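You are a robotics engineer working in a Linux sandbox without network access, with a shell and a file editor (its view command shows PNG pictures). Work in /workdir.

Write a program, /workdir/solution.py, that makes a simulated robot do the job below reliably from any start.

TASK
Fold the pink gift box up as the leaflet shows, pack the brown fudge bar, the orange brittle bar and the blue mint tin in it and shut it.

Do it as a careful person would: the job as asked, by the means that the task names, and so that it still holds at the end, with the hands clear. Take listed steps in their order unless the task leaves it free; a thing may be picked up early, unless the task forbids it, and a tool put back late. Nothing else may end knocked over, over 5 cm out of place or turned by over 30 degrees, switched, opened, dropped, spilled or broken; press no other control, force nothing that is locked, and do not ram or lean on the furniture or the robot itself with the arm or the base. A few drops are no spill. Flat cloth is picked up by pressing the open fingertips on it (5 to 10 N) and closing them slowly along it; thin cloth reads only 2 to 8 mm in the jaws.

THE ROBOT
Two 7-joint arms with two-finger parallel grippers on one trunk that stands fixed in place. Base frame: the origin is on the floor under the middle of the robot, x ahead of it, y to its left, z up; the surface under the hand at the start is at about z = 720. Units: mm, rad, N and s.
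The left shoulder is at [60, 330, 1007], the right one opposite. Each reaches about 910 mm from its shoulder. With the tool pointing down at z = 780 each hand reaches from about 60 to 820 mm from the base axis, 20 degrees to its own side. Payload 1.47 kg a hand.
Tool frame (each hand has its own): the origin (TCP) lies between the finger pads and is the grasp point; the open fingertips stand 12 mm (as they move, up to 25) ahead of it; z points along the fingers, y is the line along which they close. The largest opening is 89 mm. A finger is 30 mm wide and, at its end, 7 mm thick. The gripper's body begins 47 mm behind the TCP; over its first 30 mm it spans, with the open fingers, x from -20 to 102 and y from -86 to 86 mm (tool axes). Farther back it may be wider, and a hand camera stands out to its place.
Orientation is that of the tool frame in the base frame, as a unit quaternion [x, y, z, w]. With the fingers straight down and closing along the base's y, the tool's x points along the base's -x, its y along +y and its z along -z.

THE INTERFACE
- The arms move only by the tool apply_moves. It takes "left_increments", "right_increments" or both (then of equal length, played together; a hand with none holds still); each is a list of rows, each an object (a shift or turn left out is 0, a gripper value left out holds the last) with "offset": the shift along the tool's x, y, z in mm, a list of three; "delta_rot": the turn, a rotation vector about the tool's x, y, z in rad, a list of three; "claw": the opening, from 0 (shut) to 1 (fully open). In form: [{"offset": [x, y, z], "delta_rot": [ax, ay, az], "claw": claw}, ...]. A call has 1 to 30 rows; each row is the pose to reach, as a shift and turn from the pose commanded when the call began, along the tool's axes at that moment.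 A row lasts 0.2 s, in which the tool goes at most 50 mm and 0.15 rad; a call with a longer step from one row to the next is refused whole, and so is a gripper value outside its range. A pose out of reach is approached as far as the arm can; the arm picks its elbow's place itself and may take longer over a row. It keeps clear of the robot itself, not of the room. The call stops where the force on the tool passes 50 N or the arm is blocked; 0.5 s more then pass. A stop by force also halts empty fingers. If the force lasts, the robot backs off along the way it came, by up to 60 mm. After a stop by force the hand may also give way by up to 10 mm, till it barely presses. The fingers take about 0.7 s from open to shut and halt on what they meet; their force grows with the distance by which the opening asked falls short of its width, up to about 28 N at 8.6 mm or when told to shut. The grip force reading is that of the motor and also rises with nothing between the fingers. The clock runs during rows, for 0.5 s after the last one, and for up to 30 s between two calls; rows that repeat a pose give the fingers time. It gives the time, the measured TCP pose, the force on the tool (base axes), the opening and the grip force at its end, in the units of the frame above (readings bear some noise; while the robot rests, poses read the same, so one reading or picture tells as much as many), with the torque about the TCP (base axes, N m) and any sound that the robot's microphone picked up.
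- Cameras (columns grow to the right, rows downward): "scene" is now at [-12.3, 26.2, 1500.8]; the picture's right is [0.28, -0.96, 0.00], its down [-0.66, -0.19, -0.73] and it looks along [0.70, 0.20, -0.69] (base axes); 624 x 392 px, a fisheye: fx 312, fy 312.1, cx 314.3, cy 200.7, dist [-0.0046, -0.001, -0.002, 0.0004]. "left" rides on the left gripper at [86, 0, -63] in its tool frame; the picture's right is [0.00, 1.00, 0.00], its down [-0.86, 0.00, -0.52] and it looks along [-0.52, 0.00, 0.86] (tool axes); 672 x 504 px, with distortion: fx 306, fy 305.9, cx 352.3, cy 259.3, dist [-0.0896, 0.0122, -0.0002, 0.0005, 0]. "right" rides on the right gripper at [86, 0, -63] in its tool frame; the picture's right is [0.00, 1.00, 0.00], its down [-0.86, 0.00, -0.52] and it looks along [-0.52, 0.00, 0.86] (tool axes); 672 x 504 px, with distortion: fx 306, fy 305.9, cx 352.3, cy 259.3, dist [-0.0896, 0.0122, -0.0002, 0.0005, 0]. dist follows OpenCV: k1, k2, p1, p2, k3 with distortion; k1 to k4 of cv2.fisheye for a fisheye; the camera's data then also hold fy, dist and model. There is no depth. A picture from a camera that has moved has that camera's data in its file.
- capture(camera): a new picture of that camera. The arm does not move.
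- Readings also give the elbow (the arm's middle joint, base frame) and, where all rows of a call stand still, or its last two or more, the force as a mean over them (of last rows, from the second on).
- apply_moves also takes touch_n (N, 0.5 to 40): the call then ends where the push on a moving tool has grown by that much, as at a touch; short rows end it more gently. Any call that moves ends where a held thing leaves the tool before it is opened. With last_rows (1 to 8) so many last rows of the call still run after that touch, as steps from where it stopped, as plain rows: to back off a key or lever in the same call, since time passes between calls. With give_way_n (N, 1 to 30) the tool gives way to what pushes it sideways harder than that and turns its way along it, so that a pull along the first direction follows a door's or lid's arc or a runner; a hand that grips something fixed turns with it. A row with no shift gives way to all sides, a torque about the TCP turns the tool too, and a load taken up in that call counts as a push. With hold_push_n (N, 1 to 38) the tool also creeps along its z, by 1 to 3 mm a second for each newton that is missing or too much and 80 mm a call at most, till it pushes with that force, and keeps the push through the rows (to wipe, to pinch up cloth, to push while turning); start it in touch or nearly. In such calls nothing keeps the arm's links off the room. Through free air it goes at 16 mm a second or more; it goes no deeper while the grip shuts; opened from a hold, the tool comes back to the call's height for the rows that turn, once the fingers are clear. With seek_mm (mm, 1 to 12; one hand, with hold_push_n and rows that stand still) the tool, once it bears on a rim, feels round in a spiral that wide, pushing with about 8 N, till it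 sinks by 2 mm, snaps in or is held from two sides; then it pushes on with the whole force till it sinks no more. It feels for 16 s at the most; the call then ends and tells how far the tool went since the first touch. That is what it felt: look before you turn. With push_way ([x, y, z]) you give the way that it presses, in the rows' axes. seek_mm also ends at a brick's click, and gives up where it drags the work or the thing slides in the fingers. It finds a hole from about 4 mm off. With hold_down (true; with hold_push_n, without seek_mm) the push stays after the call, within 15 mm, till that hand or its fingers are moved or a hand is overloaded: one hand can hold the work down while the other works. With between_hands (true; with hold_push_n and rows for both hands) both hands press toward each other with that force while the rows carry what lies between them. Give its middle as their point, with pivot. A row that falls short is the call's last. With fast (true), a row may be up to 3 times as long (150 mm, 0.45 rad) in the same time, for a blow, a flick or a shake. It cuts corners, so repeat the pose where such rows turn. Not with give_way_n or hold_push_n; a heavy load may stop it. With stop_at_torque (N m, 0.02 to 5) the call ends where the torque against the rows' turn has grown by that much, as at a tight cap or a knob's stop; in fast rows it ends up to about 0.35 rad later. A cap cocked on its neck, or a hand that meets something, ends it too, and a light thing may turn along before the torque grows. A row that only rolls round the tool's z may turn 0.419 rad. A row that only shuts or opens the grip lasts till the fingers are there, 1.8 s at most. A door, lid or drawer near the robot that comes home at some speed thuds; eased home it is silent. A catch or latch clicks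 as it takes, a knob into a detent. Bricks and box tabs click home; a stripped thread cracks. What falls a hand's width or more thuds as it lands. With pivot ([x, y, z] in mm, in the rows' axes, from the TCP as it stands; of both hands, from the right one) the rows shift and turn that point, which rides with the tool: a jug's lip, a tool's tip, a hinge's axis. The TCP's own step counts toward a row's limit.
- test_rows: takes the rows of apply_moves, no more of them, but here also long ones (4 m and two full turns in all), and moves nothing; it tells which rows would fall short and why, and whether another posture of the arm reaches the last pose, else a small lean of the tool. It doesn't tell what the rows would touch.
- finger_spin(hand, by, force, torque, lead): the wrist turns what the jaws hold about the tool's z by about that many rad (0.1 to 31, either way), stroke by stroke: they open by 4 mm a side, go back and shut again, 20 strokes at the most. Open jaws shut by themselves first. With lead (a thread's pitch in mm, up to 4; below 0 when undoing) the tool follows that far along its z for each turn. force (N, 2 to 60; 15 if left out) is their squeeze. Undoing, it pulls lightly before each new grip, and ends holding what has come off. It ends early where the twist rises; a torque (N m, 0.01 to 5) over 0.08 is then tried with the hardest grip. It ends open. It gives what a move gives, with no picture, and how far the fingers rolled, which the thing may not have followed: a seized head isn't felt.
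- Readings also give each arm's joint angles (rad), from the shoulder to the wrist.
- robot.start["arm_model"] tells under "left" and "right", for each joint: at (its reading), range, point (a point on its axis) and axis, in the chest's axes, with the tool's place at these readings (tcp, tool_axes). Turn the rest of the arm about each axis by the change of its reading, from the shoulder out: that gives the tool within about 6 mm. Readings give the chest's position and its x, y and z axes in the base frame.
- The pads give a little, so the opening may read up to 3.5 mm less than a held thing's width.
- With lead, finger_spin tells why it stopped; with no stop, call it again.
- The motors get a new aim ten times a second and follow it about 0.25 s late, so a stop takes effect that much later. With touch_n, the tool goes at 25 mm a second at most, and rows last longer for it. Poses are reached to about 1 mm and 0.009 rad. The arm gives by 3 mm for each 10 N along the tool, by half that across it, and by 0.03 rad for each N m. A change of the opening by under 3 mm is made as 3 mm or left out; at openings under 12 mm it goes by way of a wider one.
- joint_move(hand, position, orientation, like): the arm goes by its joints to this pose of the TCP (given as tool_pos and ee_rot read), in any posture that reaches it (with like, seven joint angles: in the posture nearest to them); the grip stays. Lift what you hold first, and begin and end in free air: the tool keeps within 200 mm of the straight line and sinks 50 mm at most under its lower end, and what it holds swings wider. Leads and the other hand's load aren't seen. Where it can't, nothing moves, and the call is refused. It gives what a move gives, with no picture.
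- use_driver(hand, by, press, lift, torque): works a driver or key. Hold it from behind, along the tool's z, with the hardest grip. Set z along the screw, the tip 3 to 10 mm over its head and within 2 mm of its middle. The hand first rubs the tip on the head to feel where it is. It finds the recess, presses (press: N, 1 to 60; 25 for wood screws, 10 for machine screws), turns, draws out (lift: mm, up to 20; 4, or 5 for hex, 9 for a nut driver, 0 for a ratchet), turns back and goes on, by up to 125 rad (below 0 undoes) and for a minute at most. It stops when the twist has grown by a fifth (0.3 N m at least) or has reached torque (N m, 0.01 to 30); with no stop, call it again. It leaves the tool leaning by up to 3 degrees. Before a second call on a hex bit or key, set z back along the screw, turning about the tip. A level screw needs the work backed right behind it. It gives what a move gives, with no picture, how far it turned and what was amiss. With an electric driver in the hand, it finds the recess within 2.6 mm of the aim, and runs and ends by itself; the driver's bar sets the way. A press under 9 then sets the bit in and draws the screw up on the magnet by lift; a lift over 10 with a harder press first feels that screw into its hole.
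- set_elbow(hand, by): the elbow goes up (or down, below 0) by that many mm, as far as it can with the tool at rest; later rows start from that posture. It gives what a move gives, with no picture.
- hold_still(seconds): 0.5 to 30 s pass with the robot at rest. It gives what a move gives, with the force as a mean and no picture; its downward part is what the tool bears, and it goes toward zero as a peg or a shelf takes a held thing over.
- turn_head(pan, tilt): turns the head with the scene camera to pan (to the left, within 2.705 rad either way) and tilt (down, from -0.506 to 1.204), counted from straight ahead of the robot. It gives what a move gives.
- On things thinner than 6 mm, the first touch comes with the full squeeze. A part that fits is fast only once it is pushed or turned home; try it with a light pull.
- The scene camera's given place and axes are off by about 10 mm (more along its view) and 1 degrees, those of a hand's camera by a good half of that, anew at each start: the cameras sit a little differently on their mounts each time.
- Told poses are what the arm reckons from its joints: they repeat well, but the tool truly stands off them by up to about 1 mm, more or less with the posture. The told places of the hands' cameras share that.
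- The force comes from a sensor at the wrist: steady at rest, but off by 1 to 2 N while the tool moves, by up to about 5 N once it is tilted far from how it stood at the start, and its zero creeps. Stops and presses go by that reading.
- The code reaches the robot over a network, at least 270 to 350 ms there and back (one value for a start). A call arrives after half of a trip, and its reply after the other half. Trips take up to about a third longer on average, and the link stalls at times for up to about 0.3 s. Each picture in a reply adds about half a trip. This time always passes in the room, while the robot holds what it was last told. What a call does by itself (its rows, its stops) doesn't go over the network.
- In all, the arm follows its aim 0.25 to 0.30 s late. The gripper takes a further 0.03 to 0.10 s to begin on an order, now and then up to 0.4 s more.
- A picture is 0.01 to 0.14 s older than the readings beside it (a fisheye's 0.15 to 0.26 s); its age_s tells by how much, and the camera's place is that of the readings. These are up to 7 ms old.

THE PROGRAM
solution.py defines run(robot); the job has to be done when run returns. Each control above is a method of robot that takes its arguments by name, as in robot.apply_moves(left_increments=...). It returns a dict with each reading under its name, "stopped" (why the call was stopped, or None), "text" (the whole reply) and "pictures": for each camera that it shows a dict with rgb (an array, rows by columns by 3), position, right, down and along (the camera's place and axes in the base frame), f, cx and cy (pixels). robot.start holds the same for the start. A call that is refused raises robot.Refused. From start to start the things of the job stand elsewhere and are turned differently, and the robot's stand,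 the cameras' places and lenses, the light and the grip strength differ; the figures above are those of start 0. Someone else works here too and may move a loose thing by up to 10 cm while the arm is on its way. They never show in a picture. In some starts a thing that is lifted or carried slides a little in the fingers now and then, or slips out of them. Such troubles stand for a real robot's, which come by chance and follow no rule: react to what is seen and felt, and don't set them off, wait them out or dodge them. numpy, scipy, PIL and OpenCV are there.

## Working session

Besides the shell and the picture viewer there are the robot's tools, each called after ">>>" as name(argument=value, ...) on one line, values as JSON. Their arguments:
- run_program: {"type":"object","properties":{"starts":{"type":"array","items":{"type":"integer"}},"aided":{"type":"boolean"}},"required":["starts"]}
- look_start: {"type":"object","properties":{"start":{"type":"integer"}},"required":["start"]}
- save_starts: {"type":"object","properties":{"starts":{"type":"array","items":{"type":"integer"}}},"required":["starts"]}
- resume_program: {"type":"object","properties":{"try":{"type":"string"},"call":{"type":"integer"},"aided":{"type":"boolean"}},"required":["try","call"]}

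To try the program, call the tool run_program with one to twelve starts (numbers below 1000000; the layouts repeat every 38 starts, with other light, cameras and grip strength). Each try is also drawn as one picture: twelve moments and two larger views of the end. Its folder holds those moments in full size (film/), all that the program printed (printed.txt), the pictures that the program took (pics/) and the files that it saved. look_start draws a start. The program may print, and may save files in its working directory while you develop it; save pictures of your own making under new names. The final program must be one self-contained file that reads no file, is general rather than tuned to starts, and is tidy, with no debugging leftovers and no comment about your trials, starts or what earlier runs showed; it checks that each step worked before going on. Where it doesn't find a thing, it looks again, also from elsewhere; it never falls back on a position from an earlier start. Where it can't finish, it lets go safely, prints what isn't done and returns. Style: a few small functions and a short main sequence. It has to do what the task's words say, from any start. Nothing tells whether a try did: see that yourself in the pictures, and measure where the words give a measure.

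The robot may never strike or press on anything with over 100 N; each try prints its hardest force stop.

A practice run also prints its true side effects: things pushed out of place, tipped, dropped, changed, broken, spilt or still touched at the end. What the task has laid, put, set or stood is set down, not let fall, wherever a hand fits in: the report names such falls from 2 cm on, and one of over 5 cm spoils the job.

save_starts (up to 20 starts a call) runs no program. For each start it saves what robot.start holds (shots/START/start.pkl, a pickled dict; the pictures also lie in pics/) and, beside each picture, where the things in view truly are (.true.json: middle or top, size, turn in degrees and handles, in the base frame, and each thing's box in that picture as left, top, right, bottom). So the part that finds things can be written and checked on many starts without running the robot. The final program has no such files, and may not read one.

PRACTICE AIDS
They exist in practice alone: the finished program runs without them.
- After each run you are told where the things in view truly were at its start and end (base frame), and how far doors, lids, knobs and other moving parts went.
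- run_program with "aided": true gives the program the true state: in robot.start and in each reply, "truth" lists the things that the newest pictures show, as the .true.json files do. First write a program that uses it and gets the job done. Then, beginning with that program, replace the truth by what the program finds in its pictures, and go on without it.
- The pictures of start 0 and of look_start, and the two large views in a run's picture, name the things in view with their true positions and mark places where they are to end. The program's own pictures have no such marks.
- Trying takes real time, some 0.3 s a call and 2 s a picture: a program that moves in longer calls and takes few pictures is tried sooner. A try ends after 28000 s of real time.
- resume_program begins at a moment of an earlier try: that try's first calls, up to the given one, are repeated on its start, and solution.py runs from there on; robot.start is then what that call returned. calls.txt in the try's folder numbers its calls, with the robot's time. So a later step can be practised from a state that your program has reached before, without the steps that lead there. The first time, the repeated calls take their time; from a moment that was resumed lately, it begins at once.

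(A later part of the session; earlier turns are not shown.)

```bash
cd /workdir && sed -n 1,330p dev/p4.py
```

```text
# ---------------------------------------------------------------- looking

class Job:
    """The robot and what it knows of the scene."""

    def __init__(self, robot):
        self.robot, self.reading = robot, robot.start
        self.arms = [Arm(self, side) for side in ("left", "right")]
        self.cameras = dict.fromkeys(MOUNT_DOUBT, (np.zeros(6), None))
        self.table = Table(View("scene", robot.start["pictures"]["scene"], *self.cameras["scene"]))
        self.box = Box(0, 0, 0)

    def call(self, name, **arguments):
        try:
            self.reading = {**self.reading, **getattr(self.robot, name)(**arguments)}
        except self.robot.Refused as refusal:
            raise Failed(refusal) from None
        return self.reading

    def hands(self):
        """The arm at the box's front and the arm at its lid."""
        return self.arms[::self.box.mirror]

    def clear_height(self):
        return max(90, np.vstack(self.box.outlines())[:, 2].max() - TABLE_Z + 35)

    def look(self, *cameras):
        return [View(c, self.call("capture", camera=c)["pictures"][c], *self.cameras[c]) for c in cameras or self.cameras]

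    def adopt(self, box, views):
        """Keep the box's place, and the cameras' mounts and whites, that these views gave."""
        self.box, self.cameras = box, {view.camera: (view.mount, view.white) for view in views}

    def overviews(self):
        """Views of the whole table, from one set of places after another."""
        for pan, place in ((0, PARKING), (-0.3, (560, 200, 0)), (0.3, (330, 220, 160))):
            for arm in self.arms:
                arm.park(place)
            self.call("turn_head", pan=pan, tilt=0.95)
            yield self.look()


def find_blank(job):
    """Search the table for the flat blank; returns the views that show it."""
    for views in job.overviews():
        box = search_box(views[0], job.box, range(0, 360, 4))
        box = fit_box(views, box, PANELS, reaches=(30, 30, 20, 12, 8, 5, 3, 2), calibrate=True)
        if is_shown(views, box, PANELS):
            job.adopt(box, views)
            return views
    raise Failed("the blank was not found")


def find_sweets(job, views):
    """The sweets that the views show on the table."""
    found = []
    for name in SWEETS:
        _, near = spot_sweet(views, name, job.table)
        score, sweet = max((fit_sweet(view, name, near) for view in views), key=lambda fit: fit[0])
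        if score > 0.3:
            found.append(sweet)
    return found


def see_sweet(job, arm, sweet):
    """The sweet as the hand's camera shows it, close to where it is thought to be."""
    score, sweet = fit_sweet(job.look(arm.side)[0], sweet.name, sweet.middle)
    if score < 0.3:
        raise Failed(f"the {sweet.name} is not under the hand")
    return sweet


def survey(job):
    """Learn how the cameras sit on their mounts, from views of the blank from all sides."""
    views = job.look("scene")
    for arm, end in zip(job.hands(), (-1, 1)):
        for x, y, height, camera in ((0, 150, 140, 90), (-30, 70, 220, 180), (0, 30, 90, 270)):
            arm.hover(finger_pose(job.box, (x, 43 + y * end, height), pointing(camera * end)))
            views += job.look(arm.side)
        arm.park()
    box = fit_box(views, job.box, PANELS, reaches=(16, 12, 8, 5, 3, 2, 2), calibrate=True)
    if not all(is_shown([view], box, PANELS) for view in views):
        raise Failed("the blank moved")
    job.adopt(box, views)


def see_box(job, hinges=()):
    """Update the box's place and these hinges' angles from where the hands are."""
    views = job.look()
    box = fit_box(views, job.box, set(PANELS) - hanging_on(hinges))
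    for name in hinges:
        box = read_hinge(views, box, name)
    job.box = box


def stand_back(job, hinges=()):
    """Take each hand to its own end of the box and look at it from there."""
    for arm in sorted(job.arms, key=lambda arm: arm.aim.position[2]):
        arm.rise(job.clear_height())
    for arm, y, camera in zip(job.hands(), (-130, 150), (270, 90)):
        arm.hover(finger_pose(job.box, (0, y, 140), pointing(camera)))
    see_box(job, hinges)


def achieve(job, what, action, hinges, done):
    """Repeat the action till the pictures show that it is done."""
    for _ in range(4):
        try:
            action()
        except Failed as reason:
            print(f"Trying again to {what}: {reason}")
        stand_back(job, hinges)
        if done(*(job.box.angles[name] for name in hinges)):
            return
    raise Failed(f"could not {what}")


# ---------------------------------------------------------------- moving the sweets

def grasp_pose(name, middle, camera, lean):
    """The pose that holds a sweet low on its sides, the wrist leaning away from the camera."""
    axes = pointing(camera, lean, camera + 180)
    height = max(9, 3.5 + 4.5 * cos(lean) + FINGER * sin(abs(lean)))
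    return Pose(middle + height * UP - (tip_length(SWEETS[name]["width"]) - 4.5) * axes[:, 2], axes)


def way_round_lid(job, start, goal):
    """Stops, at most 200 mm apart, on a way from start to goal that passes beside a raised lid."""
    x, y, _ = job.box.to_box(start)
    aside = np.copysign(150, x)
    corners = [(max(x, aside, key=abs), y, 0), (aside, 0, 0)] if y > 20 and job.box.angles["back"] > 5 else []
    way = [start]
    for point in *map(job.box.to_base, corners), goal:
        way += list(np.linspace(way[-1], point, int(np.linalg.norm(point - way[-1]) / 200 + 1.99))[1:])
    return way


def plan_carry(job, sweet, goal, cameras):
    """The arm and its poses that bring the sweet to goal most easily, ending with the camera on one of these sides."""
    way = way_round_lid(job, sweet.middle, goal)
    sides = range(0, 360, 30) if sweet.name == "mint tin" else (sweet.yaw, sweet.yaw + 180)

    def plan(arm, lean):
        def best_roll(middle, bearing, choice):
            return min((wrap(camera - bearing) for camera in choice), key=lambda roll: abs(roll) / 400
                       + arm.posture(grasp_pose(sweet.name, middle, bearing + roll, lean))[0])

        bearings = azimuth((way - arm.shoulder).T)
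        rolls = np.linspace(best_roll(way[0], bearings[0], sides), best_roll(goal, bearings[-1], cameras), len(way))
        poses = [grasp_pose(sweet.name, *stop, lean) for stop in zip(way, bearings + rolls)]
        return arm.effort([*poses, lifted(poses[0], job.clear_height())]) + abs(lean - 3) / 30, arm, poses

    return min((plan(arm, lean) for arm in job.arms for lean in (0, 20, -20, 35)), key=lambda plan: plan[0])[1:]


def pick_up(job, arm, sweet, pose):
    """Look at the sweet from just above the planned pose, and take it where it really lies."""
    size = SWEETS[sweet.name]
    arm.hover(pose)
    arm.glide([lifted(pose, 70)._replace(width=size["width"] + 26)] * 3)
    seen = see_sweet(job, arm, sweet)
    twist = turn(UP, wrap(seen.yaw - sweet.yaw, 180))
    arm.descend(Pose(seen.middle + twist @ (pose.position - sweet.middle), twist @ pose.axes))
    arm.grip(size["grip"])
    if not holds(arm, sweet.name):
        arm.grip(size["width"] + 26)
        raise Failed(f"the {sweet.name} was not gripped")


def holds(arm, name):
    return arm.read("finger_force") > 2 and abs(arm.read("width") - SWEETS[name]["width"]) < 3


def set_down(arm, name, pose):
    """Lower the sweet to the pose, feeling for room beside it if something is in the way, and let go."""
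    along = unit(pose.axes[:, 0] * [1, 1, 0])
    for aside in (0, 3, -3, 6, -6):
        goal = shifted(pose, aside * along)
        arm.glide([shifted(goal, 45 * UP)], 12)
        arm.move([shifted(goal, -UP)], 3, touch_n=3)
        if arm.measured().position[2] < goal.position[2] + 7:
            arm.grip(SWEETS[name]["width"] + 6)
            return
    raise Failed(f"there is no room for the {name}")


def carry(job, sweet, goal, cameras):
    """Bring the sweet to goal, low over the table and round the lid."""
    arm, poses = plan_carry(job, sweet, goal, cameras)
    pick_up(job, arm, sweet, poses[0])
    for pose in poses[1:]:
        arm.hover(pose, 75)
        if not holds(arm, sweet.name):
            raise Failed(f"the {sweet.name} slipped out")
    job.look(arm.side)
    set_down(arm, sweet.name, poses[-1])
    return arm


# ---------------------------------------------------------------- laying the blank ready

BLANK_MIDDLE = np.array([0, 43.0, 0])
BLANK_AREA = np.c_[np.argwhere(footprint(Box(0, 0, 0)))[::3] - 60.0] @ np.eye(2, 3) * CELL
FINGER_ROOM = np.array([(x * s, y, 0) for s in (1, -1) for x, y in ((165, 15), (136, -55), (40, -183), (153, 158), (13, 273))])
Shove = namedtuple("Shove", "cost arm poses force step boxes")


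def work_place(job):
    """Where the blank should lie: across the robot's middle, within reach and with room round it."""
    places = []
    spots = grid((530, 0), 220, 10.0, 0).reshape(-1, 1, 3)
    for across, skew in product((0, 180), range(-30, 31, 5)):
        box = Box(0, 0, across + skew)
        fore, aft = (arm.shoulder for arm in job.arms[::box.mirror])
        arms = (spots + box.to_base([(-125, -62, 0), (-40, 15, 0), (-145, 15, 0), (133, 158, 0)]) - [fore, fore, aft, aft])[..., :2]
        reach = np.linalg.norm(arms, axis=2).max(1)
        roll = np.abs(wrap(azimuth(box.axes[:, 0]) - azimuth(arms[:, 3].T)))
        wall = job.table.to_wall(spots + box.to_base([(0, -290, 0), (0, 360, 0)])).min(1)
        free = job.table.free(spots + box.to_base(FINGER_ROOM)).min(1)
        cost = (((spots[:, 0, :2] - [530, -20 * box.mirror]) / [40, 70]) ** 2).sum(1) + (skew / 14) ** 2
        cost += np.maximum([reach - 690, 3 * (roll - 157), 40 - wall, 5 - free], 0).sum(0) / 5
        places.append((cost.min() + abs(wrap(across - job.box.yaw)) / 25, *spots[cost.argmin(), 0, :2], box.yaw))
    return Box(*min(places)[1:])


def plan_shove(job, points, along, force, step, boxes):
    """The easiest way to take shut fingers, pressing down with their width along an azimuth, through the points."""
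    shoves = []
    for arm in job.arms:
        for camera in (along, along + 180):
            poses = [Pose(point + tip_length(0) * UP, pointing(camera), 0) for point in points]
            cost = arm.effort([lifted(poses[0], 90), poses[0], poses[-1], lifted(poses[-1], 90)]) + abs(wrap(camera - azimuth(points[0] - arm.shoulder))) / 600
            shoves.append(Shove(cost, arm, poses, force, step, boxes))
    return min(shoves, key=lambda shove: shove.cost)


def plan_drag(job, box, shift):
    """Under a light press the blank follows the fingers for most of their way, without turning."""
    start = box.to_base(BLANK_MIDDLE + CARD * UP) - 0.2 * shift
    boxes = [box.changed(shift * part) for part in np.linspace(0, 1, 5)]
    return plan_shove(job, [start, start + shift / 0.72], azimuth(shift), 6, 20, boxes)


def plan_spin(job, box, angle, edge):
    """Pushed on an edge near one end, the blank turns about a point toward the other."""
    lever = edge[1] - BLANK_MIDDLE[1]
    side = np.sign(angle * lever) * box.mirror
    pivot = box.to_base(BLANK_MIDDLE - [0, 105**2 / lever, 0])
    start, finger = box.to_base([(side * (edge[0] + gap), edge[1], 0) for gap in (FINGER + 18, FINGER)])
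    angles = np.linspace(0, angle, 8)
    points = np.array([start] + [pivot + turn(UP, a) @ (finger - pivot) for a in angles])
    boxes = [Box(*(pivot + turn(UP, a) @ (box.origin - pivot))[:2], box.yaw + a) for a in angles]
    shove = plan_shove(job, points, box.yaw + angle / 2, 4, 8, boxes)
    tight = min(job.table.free(points).min() - 25, job.table.room(boxes[-1].to_base(BLANK_MIDDLE)) - 100,
                job.table.cloth.query(swept_area(boxes))[0].min() - 15, job.table.to_wall(swept_area(boxes)).min() - 25, 0)
    return shove._replace(cost=shove.cost - tight / 5)


def swept_area(boxes):
    return np.vstack([box.to_base(BLANK_AREA) for box in boxes])


def plan_route(job, goal):
    """Shoves that take the blank to goal: turning wherever there is room for it, else dragging."""
    def remaining(box):
        return goal.to_base(BLANK_MIDDLE) - box.to_base(BLANK_MIDDLE)

    box, route = job.box, []
    while len(route) < 8:
        angle, distance = np.clip(wrap(goal.yaw - box.yaw), -50, 50), np.linalg.norm(remaining(box))
        spins = [plan_spin(job, box, angle, edge) for edge in ((109, 157), (77, -125)) if abs(angle) > 5]
        spins = [spin for spin in spins if spin.cost < 1 or distance < 16]
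        if spins:
            route.append(min(spins, key=lambda spin: 100 * spin.cost + np.linalg.norm(remaining(spin.boxes[-1]))))
        elif distance >= 16:
            route.append(plan_drag(job, box, remaining(box) * min(1, 170 / distance)))
        else:
            break
        box = route[-1].boxes[-1]
    return route


def put_aside(job, sweets, area):
    """Carry one sweet that lies in the area to a free place; returns whether there was one."""
    area = KDTree(area * [1, 1, 0] + TABLE_Z * UP)
    for sweet in sweets:
        size = SWEETS[sweet.name]
        spine = sweet.middle + np.outer([-0.5, 0, 0.5], heading(sweet.yaw)) * (size["length"] - size["width"])
        if area.query(spine)[0].min() < 34:
            spots = AREA[::2, ::2].reshape(-1, 3)
            reach = np.min([np.linalg.norm((spots - arm.shoulder)[:, :2], axis=1) for arm in job.arms], 0)
            gaps = [area.query(spots)[0] - 75, job.table.free(spots) - 55, job.table.to_wall(spots) - 140, 790 - reach, reach - 280]
            gaps += [np.linalg.norm(spots - other.middle, axis=1) - 115 for other in sweets if other is not sweet]
            cost = np.linalg.norm(spots - sweet.middle, axis=1) + 150 * (reach > 690) - 30 * np.minimum(gaps, 0).sum(0)
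            carry(job, sweet, spots[cost.argmin()], range(0, 360, 30))
            return True
    return False


def shove_blank(job, shove):
    arm, first = shove.arm, shove.poses[0]
    arm.hover(first)
    arm.press(first, shove.force)
    arm.push([shifted(arm.aim, pose.position - first.position) for pose in shove.poses[1:]], shove.force, -UP, shove.step)


def lay_ready(job):
    """Put aside the sweets that are in the way and slide the blank to where both hands can work on it."""
    goal = None
    for _ in range(20):
        views = find_blank(job)
        goal = goal or work_place(job)
        route = plan_route(job, goal)
        boxes = [job.box] + [box for shove in route for box in shove.boxes]
        fingers = [pose.position for shove in route for pose in shove.poses]
        try:
            if put_aside(job, find_sweets(job, views), np.vstack([swept_area(boxes), boxes[-1].to_base(FINGER_ROOM), *fingers])):
                continue
            if not route:
                return survey(job)
            shove_blank(job, route[0])
        except Failed as reason:
            print(f"Trying again to lay the blank ready: {reason}")
    raise Failed("could not lay the blank ready")


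# ---------------------------------------------------------------- folding
```

```bash
cd /workdir && sed -n '331,$p' dev/p4.py; cat dev/dbg.py; cat dev/build.sh; cat dev/off.py
```

```text
Hold = namedtuple("Hold", "x y camera lean toward force bias", defaults=[(0, 0, 0)])
CREASES = {
    "far side": ((-81.5, 15), Hold(35, -10, 90, 25, 270, 33, (-5, 0, 0))),
    "near side": ((81.5, 15), Hold(-35, -10, 90, 25, 270, 33, (5, 0, 0))),
    "far wing": ((-77, 158), Hold(35, 133, 90, 25, 270, 33, (-5, 0, 0))),
    "near wing": ((77, 158), Hold(-35, 133, 90, 25, 270, 33, (5, 0, 0))),
    "flap": ((0, 198.6), Hold(0, 118, 180, 22, 270, 33, (0, 5, 0))),
}


def pinned(job, worker, start, hold):
    """Bring the worker over its start, look once more, and have the other hand pin the card down."""
    holder = next(arm for arm in job.arms if arm is not worker)
    axes = pointing(hold.camera, hold.lean, hold.toward)
    lowest = -np.sign(axes[2, :2].round(1)) * [FINGER, 4]
    worker.hover(start)
    holder.hover(finger_pose(job.box, (hold.x, hold.y, CARD), axes, lowest))
    see_box(job)
    pose = finger_pose(job.box, (hold.x, hold.y, CARD), axes, lowest)
    return holder.holding(pose, hold.force, job.box.axes @ hold.bias)


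def crease(job, name, angle, seconds):
    """Get under the panel's edge, turn the panel over to that angle and keep it there for a while."""
    hinge, hold = CREASES[name]
    arm, length, out = job.hands()[1], PANELS[name]["length"], PANELS[name]["out"]
    radius = 0.75 * length

    def on_back(a):
        return np.array([radius * cos(a) + 1.5 * sin(a), 2 + radius * sin(a) - 1.5 * cos(a)])

    with pinned(job, arm, Stroke(arm, job.box, hinge, out).pose(length + 9, 0), hold):
        stroke = Stroke(arm, job.box, hinge, out)
        if job.box.angles[name] < 20:
            stroke.pry(length, 15, 38)
        else:
            arm.descend(stroke.pose(length + 14, 4))
        under = [(length * cos(a) - 4, 1 + length * (sin(a) - sin(14))) for a in range(14, 55, 5)]
        stroke.drive([(length + 1, 1), *under], 40)
        stroke.drive([(6, 0.65 * length), *map(on_back, np.linspace(90, angle, 7))], 5)
        aim = on_back(angle)
        for _ in range(3):
            if azimuth(stroke.place() - [0, 2]) > azimuth(on_back(angle - 3) - [0, 2]) or np.linalg.norm(arm.force()) > 22:
                break
            aim += on_back(angle) - stroke.place()
            stroke.drive([aim] * 2, 3)
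        job.call("hold_still", seconds=seconds)
        stroke.glide([*map(on_back, np.linspace(angle, 90, 5)), (length, radius), (length, 60)], 8)


def fold_sides(job):
    for name in ("far side", "near side"):
        achieve(job, f"fold the {name} up", lambda: crease(job, name, 156, 8), [name], lambda side: side > 86)


def sweep_ears(job, end):
    """Sweep both ears at the front (-1) or back (1) end far into the box."""
    arm = job.hands()[end > 0]
    hold = Hold(0, -85, 90, 20, 270, 15) if end > 0 else Hold(0, 110, 270, 20, 90, 15)

    def behind(side, a):
        along, face = np.array([-side * sin(a), end * cos(a), 0]), np.array([side * cos(a), end * sin(a), 0])
        tip = [81.5 * side, 53.2 * end, 6] + 33 * along + face * (1.5 + np.abs(face) @ [FINGER, 4, 0])
        return finger_pose(job.box, tip, pointing(180))

    with pinned(job, arm, behind(1, -75), hold):
        for side in (1, -1):
            arm.glide([lifted(behind(side, -75), 60)])
            arm.descend(behind(side, -75))
            arm.drive([behind(side, a) for a in [*np.linspace(-75, 152, 17), *[152] * (10 if end > 0 else 1)]])
            arm.glide([*(behind(side, a) for a in np.linspace(152, 60, 6)), lifted(behind(side, 60), 60)])


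def fold_ears(job):
    for name, end in (("back", 1), ("front", -1)):
        achieve(job, f"fold the {name} ears in", lambda: sweep_ears(job, end),
                [f"near {name} ear", f"far {name} ear"], lambda *ears: min(ears) > 60)


def roll_front(job, arm):
    """Raise the front wall, roll its top over the ears and press the inner wall down part of the way."""
    if sum(job.box.angles[name] for name in ("front", "top", "inner")) < 25:
        Stroke(arm, job.box, (10, -99), 270).pry(40.5, 13, 52)
    stroke = Stroke(arm, job.box, (-42, 0), 270)
    rising = [(56.6 + 78 * cos(a), 78 * sin(a) - 9) for a in np.linspace(9, 60, 10)]
    stroke.drive([(153, 3), (141, 1), (137, 1), *rising, (74, 61), (57, 61), (40, 60)], 6)
    stroke.drive([(20, 54), (-5, 43), (-2, 28), (3, 20), (8, 15)], 5)
    job.call("hold_still", seconds=3)
    stroke.glide([(0, 24), (-3, 43), (25, 62), (45, 80), (45, 100)], 10)


def straddle_pose(box, y, z, lean, width=None):
    """The inner fingertip at y, z; with no width given, the outer one just outside the front wall."""
    width = width or (y + 58.5) / cos(lean)
    return finger_pose(box, (-42, y, z), pointing(180, lean, 270), (0, width / 2), width)


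def pinch_front(job, arm):
    """Straddle the front wall and squeeze the inner wall against it till its tabs drop into their slots."""
    start = straddle_pose(job.box, -110, 56, 35, 44)
    arm.hover(start, 100)
    arm.glide([arm.aim._replace(width=44), start], 12)
    for points in ([(-65, 59, 35, 44), (-42, 55, 35, 44), (-26, 45, 33, 42)],
                   [(-26, 33, 18), (-27.5, 20, 5), (-28, 4, 0)], [(-36, 4, 0), (-44, 4, 0), (-50, 4, 0)]):
        poses = [straddle_pose(job.box, *point) for point in points]
        if arm.move(poses, 5) and arm.move(poses[-1:], 5):
            arm.drive(poses[-1:], 5)
    arm.grip(0)
    arm.grip(30)


def fold_front(job):
    arm = job.hands()[0]

    def fold():
        with pinned(job, arm, Stroke(arm, job.box, (10, 0), 270).pose(149, 0), Hold(45, 25, -15, 15, 60, 33, (0, -5, 0))):
            roll_front(job, arm)
            pinch_front(job, arm)
            arm.rise(70)

    achieve(job, "lock the front wall", fold, ["front", "top", "inner"], lambda front, *_: front > 78)


def fold_lid_edges(job):
    for name in ("far wing", "near wing"):
        achieve(job, f"fold the {name} in", lambda: crease(job, name, 160, 6), [name], lambda wing: wing > 89)
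    achieve(job, "fold the flap in", lambda: crease(job, "flap", 104, 0.5), ["flap"], lambda flap: flap > 35)


def lift_lid(job):
    arm = job.hands()[1]
    with pinned(job, arm, Stroke(arm, job.box, (0, 0), 90).pose(236, 0), Hold(0, -20, 270, 25, 270, 25, (0, 3, 0))):
        stroke = Stroke(arm, job.box, (0, 0), 90)
        arm.descend(stroke.pose(236, 8))
        stroke.drive([(208, 5)], 8)
        if job.box.angles["back"] + job.box.angles["lid"] < 12:
            arm.touch(stroke.pose(208, 0))
            stroke.origin[2] += stroke.place()[1] - 0.5
            stroke.push_in([(208, 0)] * 10, 9)
            edge = stroke.place()[0]
            arm.aim = stroke.pose(edge, -2)
            stroke.push_in([(edge - 110 * (1 - cos(a)), 110 * sin(a)) for a in np.linspace(0, 22, 12)], 9)
            stroke.drive([(183, 58), (172, 72)], 6)
            stroke.glide([(195, 55), (214, 34), (214, 5)], 12)
        stroke.drive([(203, 3), (189, 4)], 8)
        stroke.drive([(182, 25), (165, 55), (135, 85), (100, 110), (60, 122), (42, 120)], 8)
        job.call("hold_still", seconds=3)
        stroke.glide([(60, 122), (110, 115), (175, 110), (200, 130), (200, 180)], 15)


def raise_lid(job):
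    achieve(job, "raise the lid", lambda: lift_lid(job), ["back", "lid"], lambda back, lid: back + lid > 38)


# ---------------------------------------------------------------- packing and shutting

SEATS = {"fudge bar": (-38, 6, CARD), "brittle bar": (38, 6, CARD), "mint tin": (0, 3, CARD)}


def spread_bars(job, arm):
    """Open the fingers between the bars, which slides them to the sides and leaves room for the tin."""
    def between(width):
        return finger_pose(job.box, (0, 6, 5.5), pointing(270), width=width)

    arm.hover(between(0))
    arm.grip(0)
    arm.descend(between(0))
    arm.drive([between(width) for width in (8, 16, 24, 28, 32, 32, 20, 20)])


def pack_sweets(job):
    for name, seat in SEATS.items():
        views = next(job.overviews())
        sweet = next(sweet for sweet in find_sweets(job, views) if sweet.name == name)
        cameras = [azimuth(job.box.axes @ heading(a)) for a in ((0, 180) if name == "mint tin" else (270,))]
        arm = carry(job, sweet, job.box.to_base(seat), cameras)
        if name == "brittle bar":
            spread_bars(job, arm)
        arm.rise(job.clear_height())
        job.look(arm.side)
    stand_back(job)


def roll_lid(arm, box, lean):
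    """Rock the fingers that pin the lid's ridge to that lean, which the lid then takes."""
    pivot = box.to_box(arm.aim.position + arm.aim.axes @ [7, 0, tip_length(0)])
    now = np.degrees(np.arccos(-arm.aim.axes[2, 2]))
    leans = [*np.linspace(now, lean, int(abs(lean - now) / 2.5) + 2)[1:], lean]
    arm.push([finger_pose(box, pivot, pointing(90, a, 90), (7, 0)) for a in leans], 18, box.axes @ RIDGE_WAY, hold_down=True)


RIDGE_WAY = np.array([0, -sin(12), -cos(12)])


def close_lid(job):
    """One hand rocks the lid down by its ridge while the other tucks the flap in behind the front wall."""
    fore, aft = job.hands()
    aft.hover(Stroke(aft, job.box, (0, 0), 90).pose(195, 58, 10))
    fore.hover(Stroke(fore, job.box, (0, 0), 270).pose(75, 48.5, 30))
    see_box(job)
    box = job.box
    front, back = Stroke(fore, box, (0, 0), 270), Stroke(aft, box, (0, 0), 90)
    front.glide([(75, 90, 30)], 30)
    fore.press(front.pose(47, 47, 30), 12, hold_down=True)
    back.glide([(195, 58, 10)], 30)
    back.drive([(120, 56, 35)], 30)
    back.drive([(52, 56, 35)], 8)
    back.drive([(39.5, 55.8, 35)], 4)
    aft.push([aft.aim] * 8, 18, box.axes @ RIDGE_WAY, hold_down=True)
    fore.glide([shifted(fore.aim, box.axes @ [0, -30, 20])], 10)
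    roll_lid(aft, box, 23)
    tuck = [(38.1 + r * cos(a) + 1.5 * sin(a), 80.7 - r * sin(a) + 1.5 * cos(a), 10)
            for a, r in ((10, 24), (25, 24), (40, 23), (55, 22), (70, 21), (82, 20))]
    front.drive([(85, 90, 10), tuck[0]], 10)
    front.drive(tuck[1:], 4)
    for lean in (18, 14):
        roll_lid(aft, box, lean)
    fore.drive([shifted(fore.aim, box.axes @ [0, -25, 10])], 6)
    fore.glide([shifted(fore.aim, box.axes @ [0, -45, 30])])
    for lean in (6, -2):
        roll_lid(aft, box, lean)
    aft.drive([shifted(aft.aim, 16 * UP)], 2)


def shut_box(job):
    achieve(job, "shut the box", lambda: close_lid(job), ["back", "lid"], lambda back, lid: back + lid > 172)


# ---------------------------------------------------------------- the job

STEPS = {
    "lay the blank ready": lay_ready,
    "fold the sides up": fold_sides,
    "fold the ears in": fold_ears,
    "lock the front wall": fold_front,
    "fold the wings and the flap in": fold_lid_edges,
    "raise the back wall and the lid": raise_lid,
    "pack the sweets": pack_sweets,
    "shut the box": shut_box,
}


def run(robot):
    job, left = Job(robot), list(STEPS)
    try:
        while left:
            STEPS[left[0]](job)
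            left.pop(0)
        print("The box is folded, packed and shut.")
    except Failed as reason:
        print(f"Stopped: {reason}. Not done: {'; '.join(left)}.")
    for arm in job.arms:
        try:
            arm.park()
        except Failed as reason:
            print(f"The {arm.side} hand could not be taken away: {reason}")


# ================================================================ DEBUG
import pickle, traceback, time
np.set_printoptions(precision=1, suppress=True, linewidth=250)
TRUE, LOOKS, NPIC = {}, [], [0]
NAMES = dict(zip(SWEETS, ('brown fudge bar', 'orange brittle bar', 'blue mint tin')))
def where(n=3):
    st = [f.name for f in traceback.extract_stack() if f.name not in ('<lambda>', 'where', 'log', '__enter__', '__exit__', 'achieve', 'drive', 'move') and not f.name.startswith('d_')]
    return '/'.join(st[-n:])
def note_truth(reply):
    for t in reply.get('truth') or []: TRUE[t['name'].replace('pink gift box ', '')] = t
def true_box():
    t = TRUE['pink gift box']; b = Box(*t['centre'][:2], t['yaw'])
    side = dict(near='right', far='left') if b.mirror > 0 else dict(near='left', far='right')
    for n in PANELS:
        k = dict(front='front wall', top='wall top', inner='inner wall', back='back wall', flap='lid flap').get(n, n)
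        k = k.replace('near', side['near']).replace('far', side['far']).replace('wing', 'lid wing')
        if k in TRUE and 'now' in TRUE[k]: b.angles[n] = TRUE[k]['now']
    return b
def true_sweet(n):
    t = TRUE[NAMES[n]]; return Sweet(n, np.array(t['centre'], float) - 8 * UP, t['yaw'] * (n != 'mint tin'))
def brief(b, names=None): return ' '.join('%s=%.0f' % (''.join(w[0] for w in n.split()) if ' ' in n else n, a) for n, a in b.angles.items() if (abs(a) > .5 if names is None else n in names))
import builtins
LOG = open('log.txt', 'w')
def print(*a):
    builtins.print(*a, file=LOG, flush=True)
    if any(k in ' '.join(map(str, a[:2])) for k in ('Stopped', 'END', 'Trying', 'The ')): builtins.print(' '.join(map(str, a))[:330], flush=True)
def log(job, *a): print('%4.0f' % job.reading['clock'], *a)
O = dict(globals()); O_call, O_look, O_init = Job.call, Job.look, Job.__init__
def d_init(job, robot):
    note_truth(robot.start); O_init(job, robot); JOB.append(job)
JOB = []
def d_call(job, name, **kw):
    r = O_call(job, name, **kw); note_truth(r)
    st = r['stopped']
    if st and 'as much as was asked' in st: st = 'touch'
    extra = [l for l in r['text'].split('\n') if 'short by' in l or 'sound' in l or 'click' in l or 'thud' in l]
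    if name in ('apply_moves', 'joint_move'):
        arm = job.arms['left_increments' not in kw and kw.get('hand') != 'left']; p = arm.measured(); f = arm.force() @ job.box.axes
        line = '%4.0f   %s %s %s F%s w%.1f/%.0f %s %s' % (r['clock'], where(), arm.side[0], job.box.to_box(p.position + p.axes @ [-15, 0, tip_length(arm.read('width'))]), f, arm.read('width'), arm.read('finger_force'), st or '', extra or '')
        TRACE.write(line + ' q%s z%s\n' % (np.round(arm.read('joint angles'), 1), arm.zero)); TRACE.flush()
        if extra or st and st != 'touch': print(line)
    return r
TRACE = open('trace.txt', 'w')
def d_look(job, *cams):
    views = O_look(job, *cams)
    pics = {v.camera: {**v.picture, 'rgb': cv2.imencode('.jpg', v.picture['rgb'], [1, 97, cv2.IMWRITE_JPEG_SAMPLING_FACTOR, cv2.IMWRITE_JPEG_SAMPLING_FACTOR_444])[1]} for v in views}
    with open('looks.pkl', 'ab') as f:
        pickle.dump(dict(tag=where(4), t=job.reading['clock'], pics=pics, mounts=dict(job.cameras), box=(*job.box.origin[:2], job.box.yaw, job.box.angles), truth=dict(TRUE),
                         reading={k: v for k, v in job.reading.items() if k not in ('pictures', 'truth')}), f)
    return views
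Job.call, Job.look, Job.__init__ = d_call, d_look, d_init
def compare(job, tag, hinges=()):
    b = job.box
    if not TRUE: return log(job, tag, b.origin[:2], '%.1f' % b.yaw, brief(b, hinges))
    t = true_box(); log(job, tag, t.origin[:2], t.yaw, 'err', t.to_box(b.origin)[:2], '%.1f' % wrap(b.yaw - t.yaw), *(('seen', brief(b, hinges), '| true', brief(t)) if hinges else ()))
    if USE_TRUTH: job.box = t
def d_find_blank(job):
    try: views = O['find_blank'](job)
    except Failed:
        if not USE_TRUTH: raise
        print('VISION: blank not found'); views = next(job.overviews())
    compare(job, 'blank'); return views
def d_survey(job):
    try: O['survey'](job)
    except Failed as e:
        if not USE_TRUTH: raise
        print('VISION: survey', e)
    compare(job, 'survey'); print('     mounts', *[c[0] for c in job.cameras.values()])
def d_see_box(job, hinges=(), *a, **k):
    try: O['see_box'](job, hinges, *a, **k)
    except Exception as e:
        if not USE_TRUTH: raise
        print('VISION', repr(e))
    compare(job, where(2), hinges)
def d_find_sweets(job, views, *a):
    found = O['find_sweets'](job, views, *a)
    log(job, 'sweets', *['%s%s' % (s.name[0], (s.middle - (true_sweet(s.name).middle if TRUE else 0))[:2].round()) for s in found])
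    return [true_sweet(n) for n in SWEETS] if USE_TRUTH else found
def d_see_sweet(job, arm, sweet, *a):
    try: s = O['see_sweet'](job, arm, sweet, *a)
    except Failed as e:
        if not USE_TRUTH: raise
        print('VISION', e); s = sweet
    if not TRUE: log(job, 'see', s); return s
    t = true_sweet(s.name); log(job, 'see', s.name, arm.side, t.middle, 'err', s.middle - t.middle, wrap(s.yaw - t.yaw, 180))
    return t if USE_TRUTH else s
def d_shove_blank(job, sh):
    b = sh.boxes[-1]; log(job, 'drag' if len(sh.poses) == 2 else 'spin', sh.arm.side, 'to', b.origin[:2], '%.0f' % b.yaw); O['shove_blank'](job, sh)
def d_run(robot):
    try: O['run'](robot)
    except Exception: builtins.print(traceback.format_exc()[-700:])
    job = JOB[0]
    if TRUE:
        job.look(); t = true_box(); log(job, 'END', brief(t), *['%s%d' % (t.to_box(true_sweet(n).middle).round().astype(int), round(wrap(true_sweet(n).yaw - t.yaw - 90, 180))) for n in SWEETS])
for k in list(globals()):
    if k.startswith('d_') and k[2:] in O: globals()[k[2:]] = globals()[k]
# build.sh [truth|vision|final] [extra file]
cd /workdir; cat dev/p1.py dev/p2.py dev/p3.py dev/p4.py > solution.py
if [ "$1" != final ]; then cat dev/dbg.py >> solution.py; [ "$1" = truth ] && echo "USE_TRUTH = True" >> solution.py || echo "USE_TRUTH = False" >> solution.py; [ -n "$2" ] && cat $2 >> solution.py; fi
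python3 -m pyflakes solution.py 2>/dev/null | head; python3 -m py_compile solution.py; wc -l solution.py
import pickle,json,time,sys,glob
exec(''.join(open('/workdir/dev/p%d.py'%i).read() for i in (1,2,3,4)))
np.set_printoptions(precision=1,suppress=True,linewidth=200)
_d=open('/workdir/dev/dbg.py').read(); TRUE={}
exec(_d[_d.index('NAMES ='):_d.index('def where')]+_d[_d.index('def true_box'):_d.index('import builtins')])
def shot(s):
    st=pickle.load(open(f'/workdir/shots/{s}/start.pkl','rb')); T={}
    for c in ('scene','left','right'):
        for t in json.load(open(f'/workdir/shots/{s}/pics/000_{c}.true.json'))['things']: T[t['name']]=t
    return st,[View(c,st['pictures'][c],np.zeros(6)) for c in ('scene','left','right')],T
def looks(run):
    "list of dicts tag,t,pics,mounts,box,truth,reading"
    f=open(glob.glob(f'/workdir/runs/{run}/looks.pkl')[0],'rb'); L=[]
    while f.peek(1): L.append(pickle.load(f))
    return L
def views_of(l,mounts=None): return [View(c,{**p,'rgb':cv2.imdecode(p['rgb'],1)},*(mounts or l['mounts'])[c]) for c,p in l['pics'].items()]
def truth_of(l): TRUE.clear(); TRUE.update(l['truth']); return true_box()
def draw(v,box=None,pink=False,label=''):
    im=np.uint8(np.dstack([v.pink]*3)*255) if pink else v.picture['rgb'][...,::-1].copy()
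    if box:
        for p in pink_borders(v,box,PANELS)[2]: cv2.circle(im,tuple(np.int32(p*8)),6,(0,255,0),-1,cv2.LINE_AA,3)
    cv2.putText(im,label,(4,16),0,0.5,(0,255,255),1); return cv2.copyMakeBorder(im,0,504-im.shape[0],0,672-im.shape[1],0)
def sheet(ims,cols=3,sc=0.66):
    ims=[cv2.resize(i,None,fx=sc,fy=sc,interpolation=cv2.INTER_AREA) for i in ims]
    while len(ims)%cols: ims.append(ims[0]*0)
    cv2.imwrite('/workdir/pics/m.png',np.vstack([np.hstack(ims[i:i+cols]) for i in range(0,len(ims),cols)]))
```

```bash
cd /workdir && for s in 0 11; do echo == $s; cut -c1-200 runs/042_start$s/log.txt; done
```

```text
== 0
  11 blank [ 578. -157.] 162.0 err [-4.4 -3.3] -0.1
  11 sweets f[4. 2.] b[5. 2.] m[12.  3.]
  19 see fudge bar right [395. -17. 720.] err [-4. -3.  0.] 0.0
Trying again to lay the blank ready: the fudge bar was not gripped
  33 blank [ 578. -157.] 162.0 err [-3.5 -3. ] -0.1
  33 sweets f[3. 3.] b[4. 2.] m[-4.  6.]
  40 see fudge bar left [439.  41. 720.] err [ 5. -1.  0.] 1.0
  49   put_aside/carry/hover l [ 314.6 -170.9   76.5] F[ 0.4 -0.1  0.6] w36.0/0 stopped (left hand): the held thing left the tool; the commanded pose is now the measured one 
Trying again to lay the blank ready: stopped (left hand): the held thing left the tool; the commanded pose is now the measured one
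  56 blank [ 578. -157.] 162.0 err [-3.5 -2.7] -0.1
  56 sweets f[2. 2.] b[4. 2.] m[10. -2.]
  66 see brittle bar right [ 352. -178.  720.] err [ 2. -3.  0.] 0.0
  74   put_aside/carry/hover r [250.2  69.   75.2] F[-0.1 -1.   0.6] w36.0/0 stopped (right hand): the held thing left the tool; the commanded pose is now the measured one 
Trying again to lay the blank ready: stopped (right hand): the held thing left the tool; the commanded pose is now the measured one
  81 blank [ 578. -157.] 162.0 err [-3.5 -2.8] -0.1
  81 sweets f[2. 2.] b[3. 2.] m[10. -2.]
  81 spin right to [ 594.6 -159.6] 180
 106 blank [ 605. -165.] 176.0 err [-4.7 -3.4] 0.0
 106 sweets f[3. 0.] b[3. 2.] m[9. 3.]
 106 drag right to [533.  -20.1] 176
 126 blank [540. -22.] 174.0 err [-4.2 -3. ] 0.2
 126 sweets f[3. 2.] b[3. 3.] m[11.  3.]
 126 spin left to [528.6 -21.4] 180
 149 blank [525. -22.] 180.0 err [-4.  -3.1] 0.2
 149 sweets f[3. 2.] b[3. 3.] m[11.  4.]
 157 see fudge bar left [357.  90. 720.] err [ 0. -3.  0.] 0.0
 180 blank [525. -22.] 180.0 err [-4.1 -3. ] 0.2
 180 sweets f[2. 2.] b[3. 3.] m[11.  4.]
 213 survey [525. -22.] 180.0 err [0.3 0.9] -0.3
     mounts [ 1.8  9.2 -8.7  0.2 -0.4 -0.3] [-0.9  5.5 -0.5 -0.5  1.1 -0.2] [-0.9  5.6 -7.5  0.1  0.2 -0.5]
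 224 crease/pinned [525. -22.] 180.0 err [-0.5 -0.1] -0.0
 287 fold_sides/stand_back [524. -23.] 179.0 err [-0.5  0.6] 0.1 seen fs=94 | true fs=95 ffe=-43 fbe=-43
 300 crease/pinned [524. -23.] 179.0 err [-1.2 -0.3] 0.2
 362 fold_sides/stand_back [527. -24.] 180.0 err [-0.4  0.6] -0.8 seen ns=108 | true ns=95 nfe=-42 nbe=-42 fs=95 ffe=-43 fbe=-43
 372 sweep_ears/pinned [527. -24.] 180.0 err [-0.5 -0.4] -0.5
 420 fold_ears/stand_back [527. -24.] 180.0 err [-0.4  1.3] -0.7 seen nbe=5 fbe=91 | true ns=89 nfe=-42 nbe=86 fs=88 ffe=-43 fbe=86
 430 sweep_ears/pinned [527. -24.] 180.0 err [-0.4  1.3] -0.6
 475 fold_ears/stand_back [533. -36.] 175.0 err [0.1 0.9] -0.0 seen nfe=89 ffe=52 | true ns=89 nfe=84 nbe=86 fs=92 ffe=51 fbe=86
 485 sweep_ears/pinned [533. -36.] 175.0 err [-0.4  1. ] -0.1
 530 fold_ears/stand_back [534. -36.] 175.0 err [-0.   0.6] -0.1 seen nfe=90 ffe=80 | true ns=89 nfe=88 nbe=86 fs=89 ffe=80 fbe=86
 540 fold/pinned [534. -36.] 175.0 err [0.1 0.3] -0.3
 608   fold_front/fold/holding r [12.9 27.9  4.7] F[ 3.3  2.6 15.7] w0.0/23  ['heard: click, click']
 621 fold_front/stand_back [535. -35.] 175.0 err [-0.1  0.9] -0.3 seen front=120 top=26 inner=1 | true front=89 top=81 inner=98 ns=90 nfe=90 nbe=86 fs=91 ffe=90 fbe=86
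 631 crease/pinned [535. -35.] 175.0 err [-0.1 -0.3] 0.2
 685 fold_lid_edges/stand_back [536. -36.] 175.0 err [-0.6  1.5] -0.4 seen fw=99 | true front=89 top=81 inner=98 ns=90 nfe=90 nbe=86 fs=91 fw=100 ffe=90 fbe=86
 698 crease/pinned [536. -36.] 175.0 err [-1.5  0.1] -0.4
 756 fold_lid_edges/stand_back [538. -38.] 175.0 err [0.  1.5] 0.1 seen nw=92 | true front=89 top=81 inner=98 ns=90 nw=94 nfe=90 nbe=86 fs=91 fw=100 ffe=90 fbe=86
 762 crease/pinned [538. -38.] 175.0 err [-0.3  1.1] 0.3
 808 fold_lid_edges/stand_back [540. -40.] 175.0 err [-0.1  1.2] -0.1 seen flap=57 | true front=89 top=81 inner=98 flap=56 ns=90 nw=94 nfe=90 nbe=86 fs=91 fw=100 ffe=90 fbe=86
 814 lift_lid/pinned [540. -40.] 175.0 err [-1.2 -0.3] -0.1
 866 raise_lid/stand_back [541. -41.] 175.0 err [-0.5  1.9] 0.2 seen back=48 lid=4 | true front=89 top=81 inner=98 back=32 lid=25 flap=56 ns=90 nw=94 nfe=90 nbe=86 fs=91 fw=100 ffe=90 fbe=86
 877 sweets f[-1. -7.] b[-1.  2.] m[ 1. -2.]
 886 see fudge bar left [340. 100. 720.] err [-3. -2.  0.] 0.0
 913 sweets f[ -8. -13.] b[-1.  2.] m[ 1. -2.]
 922 see brittle bar right [ 334. -144.  720.] err [1. 0. 0.] -1.0
 964 sweets f[  4. -15.] b[2. 3.] m[  6. -19.]
 972 see mint tin right [ 807. -279.  720.] err [0. 0. 0.] 0.0
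 998 pack_sweets/stand_back [541. -41.] 175.0 err [-0.2  0.4] 0.3
1004 shut_box/close_lid [541. -41.] 175.0 err [-1.6 -0. ] 0.2
1055 shut_box/stand_back [544. -37.] 176.0 err [-0.5  1.4] -0.9 seen back=128 lid=43 | true front=89 top=81 inner=98 back=87 lid=95 flap=84 ns=90 nw=94 nfe=90 nbe=89 fs=91 fw=100 ffe=90 fbe=89
The box is folded, packed and shut.
1062 END front=89 top=81 inner=98 back=87 lid=95 flap=84 ns=90 nw=94 nfe=90 nbe=89 fs=91 fw=100 ffe=90 fbe=89 [-50   7   3]-1 [49  4  3]0 [0 3 3]-86
== 11
  16 blank [546. -45.] -70.0 err [2.1 8. ] 0.1
  16 sweets f[5. 4.] b[8. 3.] m[7. 4.]
  26 see brittle bar right [ 478. -265.  720.] err [-7. -5.  0.] -1.0
  50 blank [546. -45.] -70.0 err [1.6 6.8] 0.0
  50 sweets f[4. 3.] b[5. 2.] m[13.  0.]
  50 spin right to [ 610.9 -109.9] -20
  82 blank [ 620. -117.] -25.0 err [-7.5  5.9] 0.2
  82 sweets f[6. 2.] b[8. 3.] m[11.  3.]
  82 spin right to [ 665.9 -127.2] 0
 106 blank [ 671. -127.] -2.0 err [-10.7   3.5] -0.1
 106 sweets f[6. 3.] b[8. 4.] m[12.  4.]
 106 drag right to [552.7  -4.9] -2
 126 blank [566. -12.] -1.0 err [-9.2  5.1] -0.2
 126 sweets f[7. 3.] b[8. 4.] m[13.  5.]
 126 drag left to [529.2  20. ] -1
 149 blank [538.  13.] -1.0 err [-10.1   5. ] 0.5
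 149 sweets f[8. 3.] b[8. 4.] m[14.  4.]
 182 survey [538.  13.] -1.0 err [-1.   0.9] 0.6
     mounts [ 2.9 14.   6.2  0.1 -0.9  0. ] [ -8.4  -4.4 -13.4   0.7   0.2   0.5] [ 1.8 -6.3  1.7 -0.  -0.4 -0.1]
 192 crease/pinned [538.  13.] -1.0 err [-1.7  0.5] 0.6
 255 fold_sides/stand_back [539.  15.] 0.0 err [-0.3  0.9] 0.5 seen fs=95 | true fs=96 ffe=-44 fbe=-44
 268 crease/pinned [539.  15.] 0.0 err [-1.1 -0.5] 0.4
 330 fold_sides/stand_back [541.  15.] 0.0 err [-0.5  1.5] 0.3 seen ns=108 | true ns=94 nfe=-42 nbe=-42 fs=95 ffe=-44 fbe=-44
 340 sweep_ears/pinned [541.  15.] 0.0 err [-0.7  0.5] 0.1
 388 fold_ears/stand_back [540.  15.] 0.0 err [-0.8  1.5] 0.3 seen nbe=6 fbe=95 | true ns=89 nfe=-42 nbe=85 fs=89 ffe=-44 fbe=86
 398 sweep_ears/pinned [540.  15.] 0.0 err [-0.8  1.1] 0.1
 442 fold_ears/stand_back [546.  28.] 4.0 err [0.4 0.8] 0.4 seen nfe=82 ffe=52 | true ns=89 nfe=82 nbe=85 fs=92 ffe=51 fbe=86
 452 sweep_ears/pinned [546.  28.] 4.0 err [-0.2  0.5] 0.4
 497 fold_ears/stand_back [551.  40.] 8.0 err [-0.5  1. ] 0.7 seen nfe=86 ffe=53 | true ns=89 nfe=86 nbe=85 fs=92 ffe=54 fbe=86
 507 sweep_ears/pinned [551.  40.] 8.0 err [-0.6  0.7] 0.6
 552 fold_ears/stand_back [555.  51.] 12.0 err [-0.4  1. ] 0.7 seen nfe=89 ffe=54 | true ns=89 nfe=89 nbe=85 fs=92 ffe=55 fbe=86
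 562 sweep_ears/pinned [555.  51.] 12.0 err [-0.7  0.7] 0.6
 607 fold_ears/stand_back [557.  64.] 16.0 err [-0.3  0.9] 0.6 seen nfe=90 ffe=54 | true ns=89 nfe=91 nbe=85 fs=92 ffe=55 fbe=86
Stopped: could not fold the front ears in. Not done: fold the ears in; lock the front wall; fold the wings and the flap in; raise the back wall and the lid; pack the sweets; shut the box.
 614 END ns=89 nfe=91 nbe=85 fs=92 ffe=55 fbe=86 [207  86   0]69 [ 210 -277    0]74 [-115 -407    0]74
```

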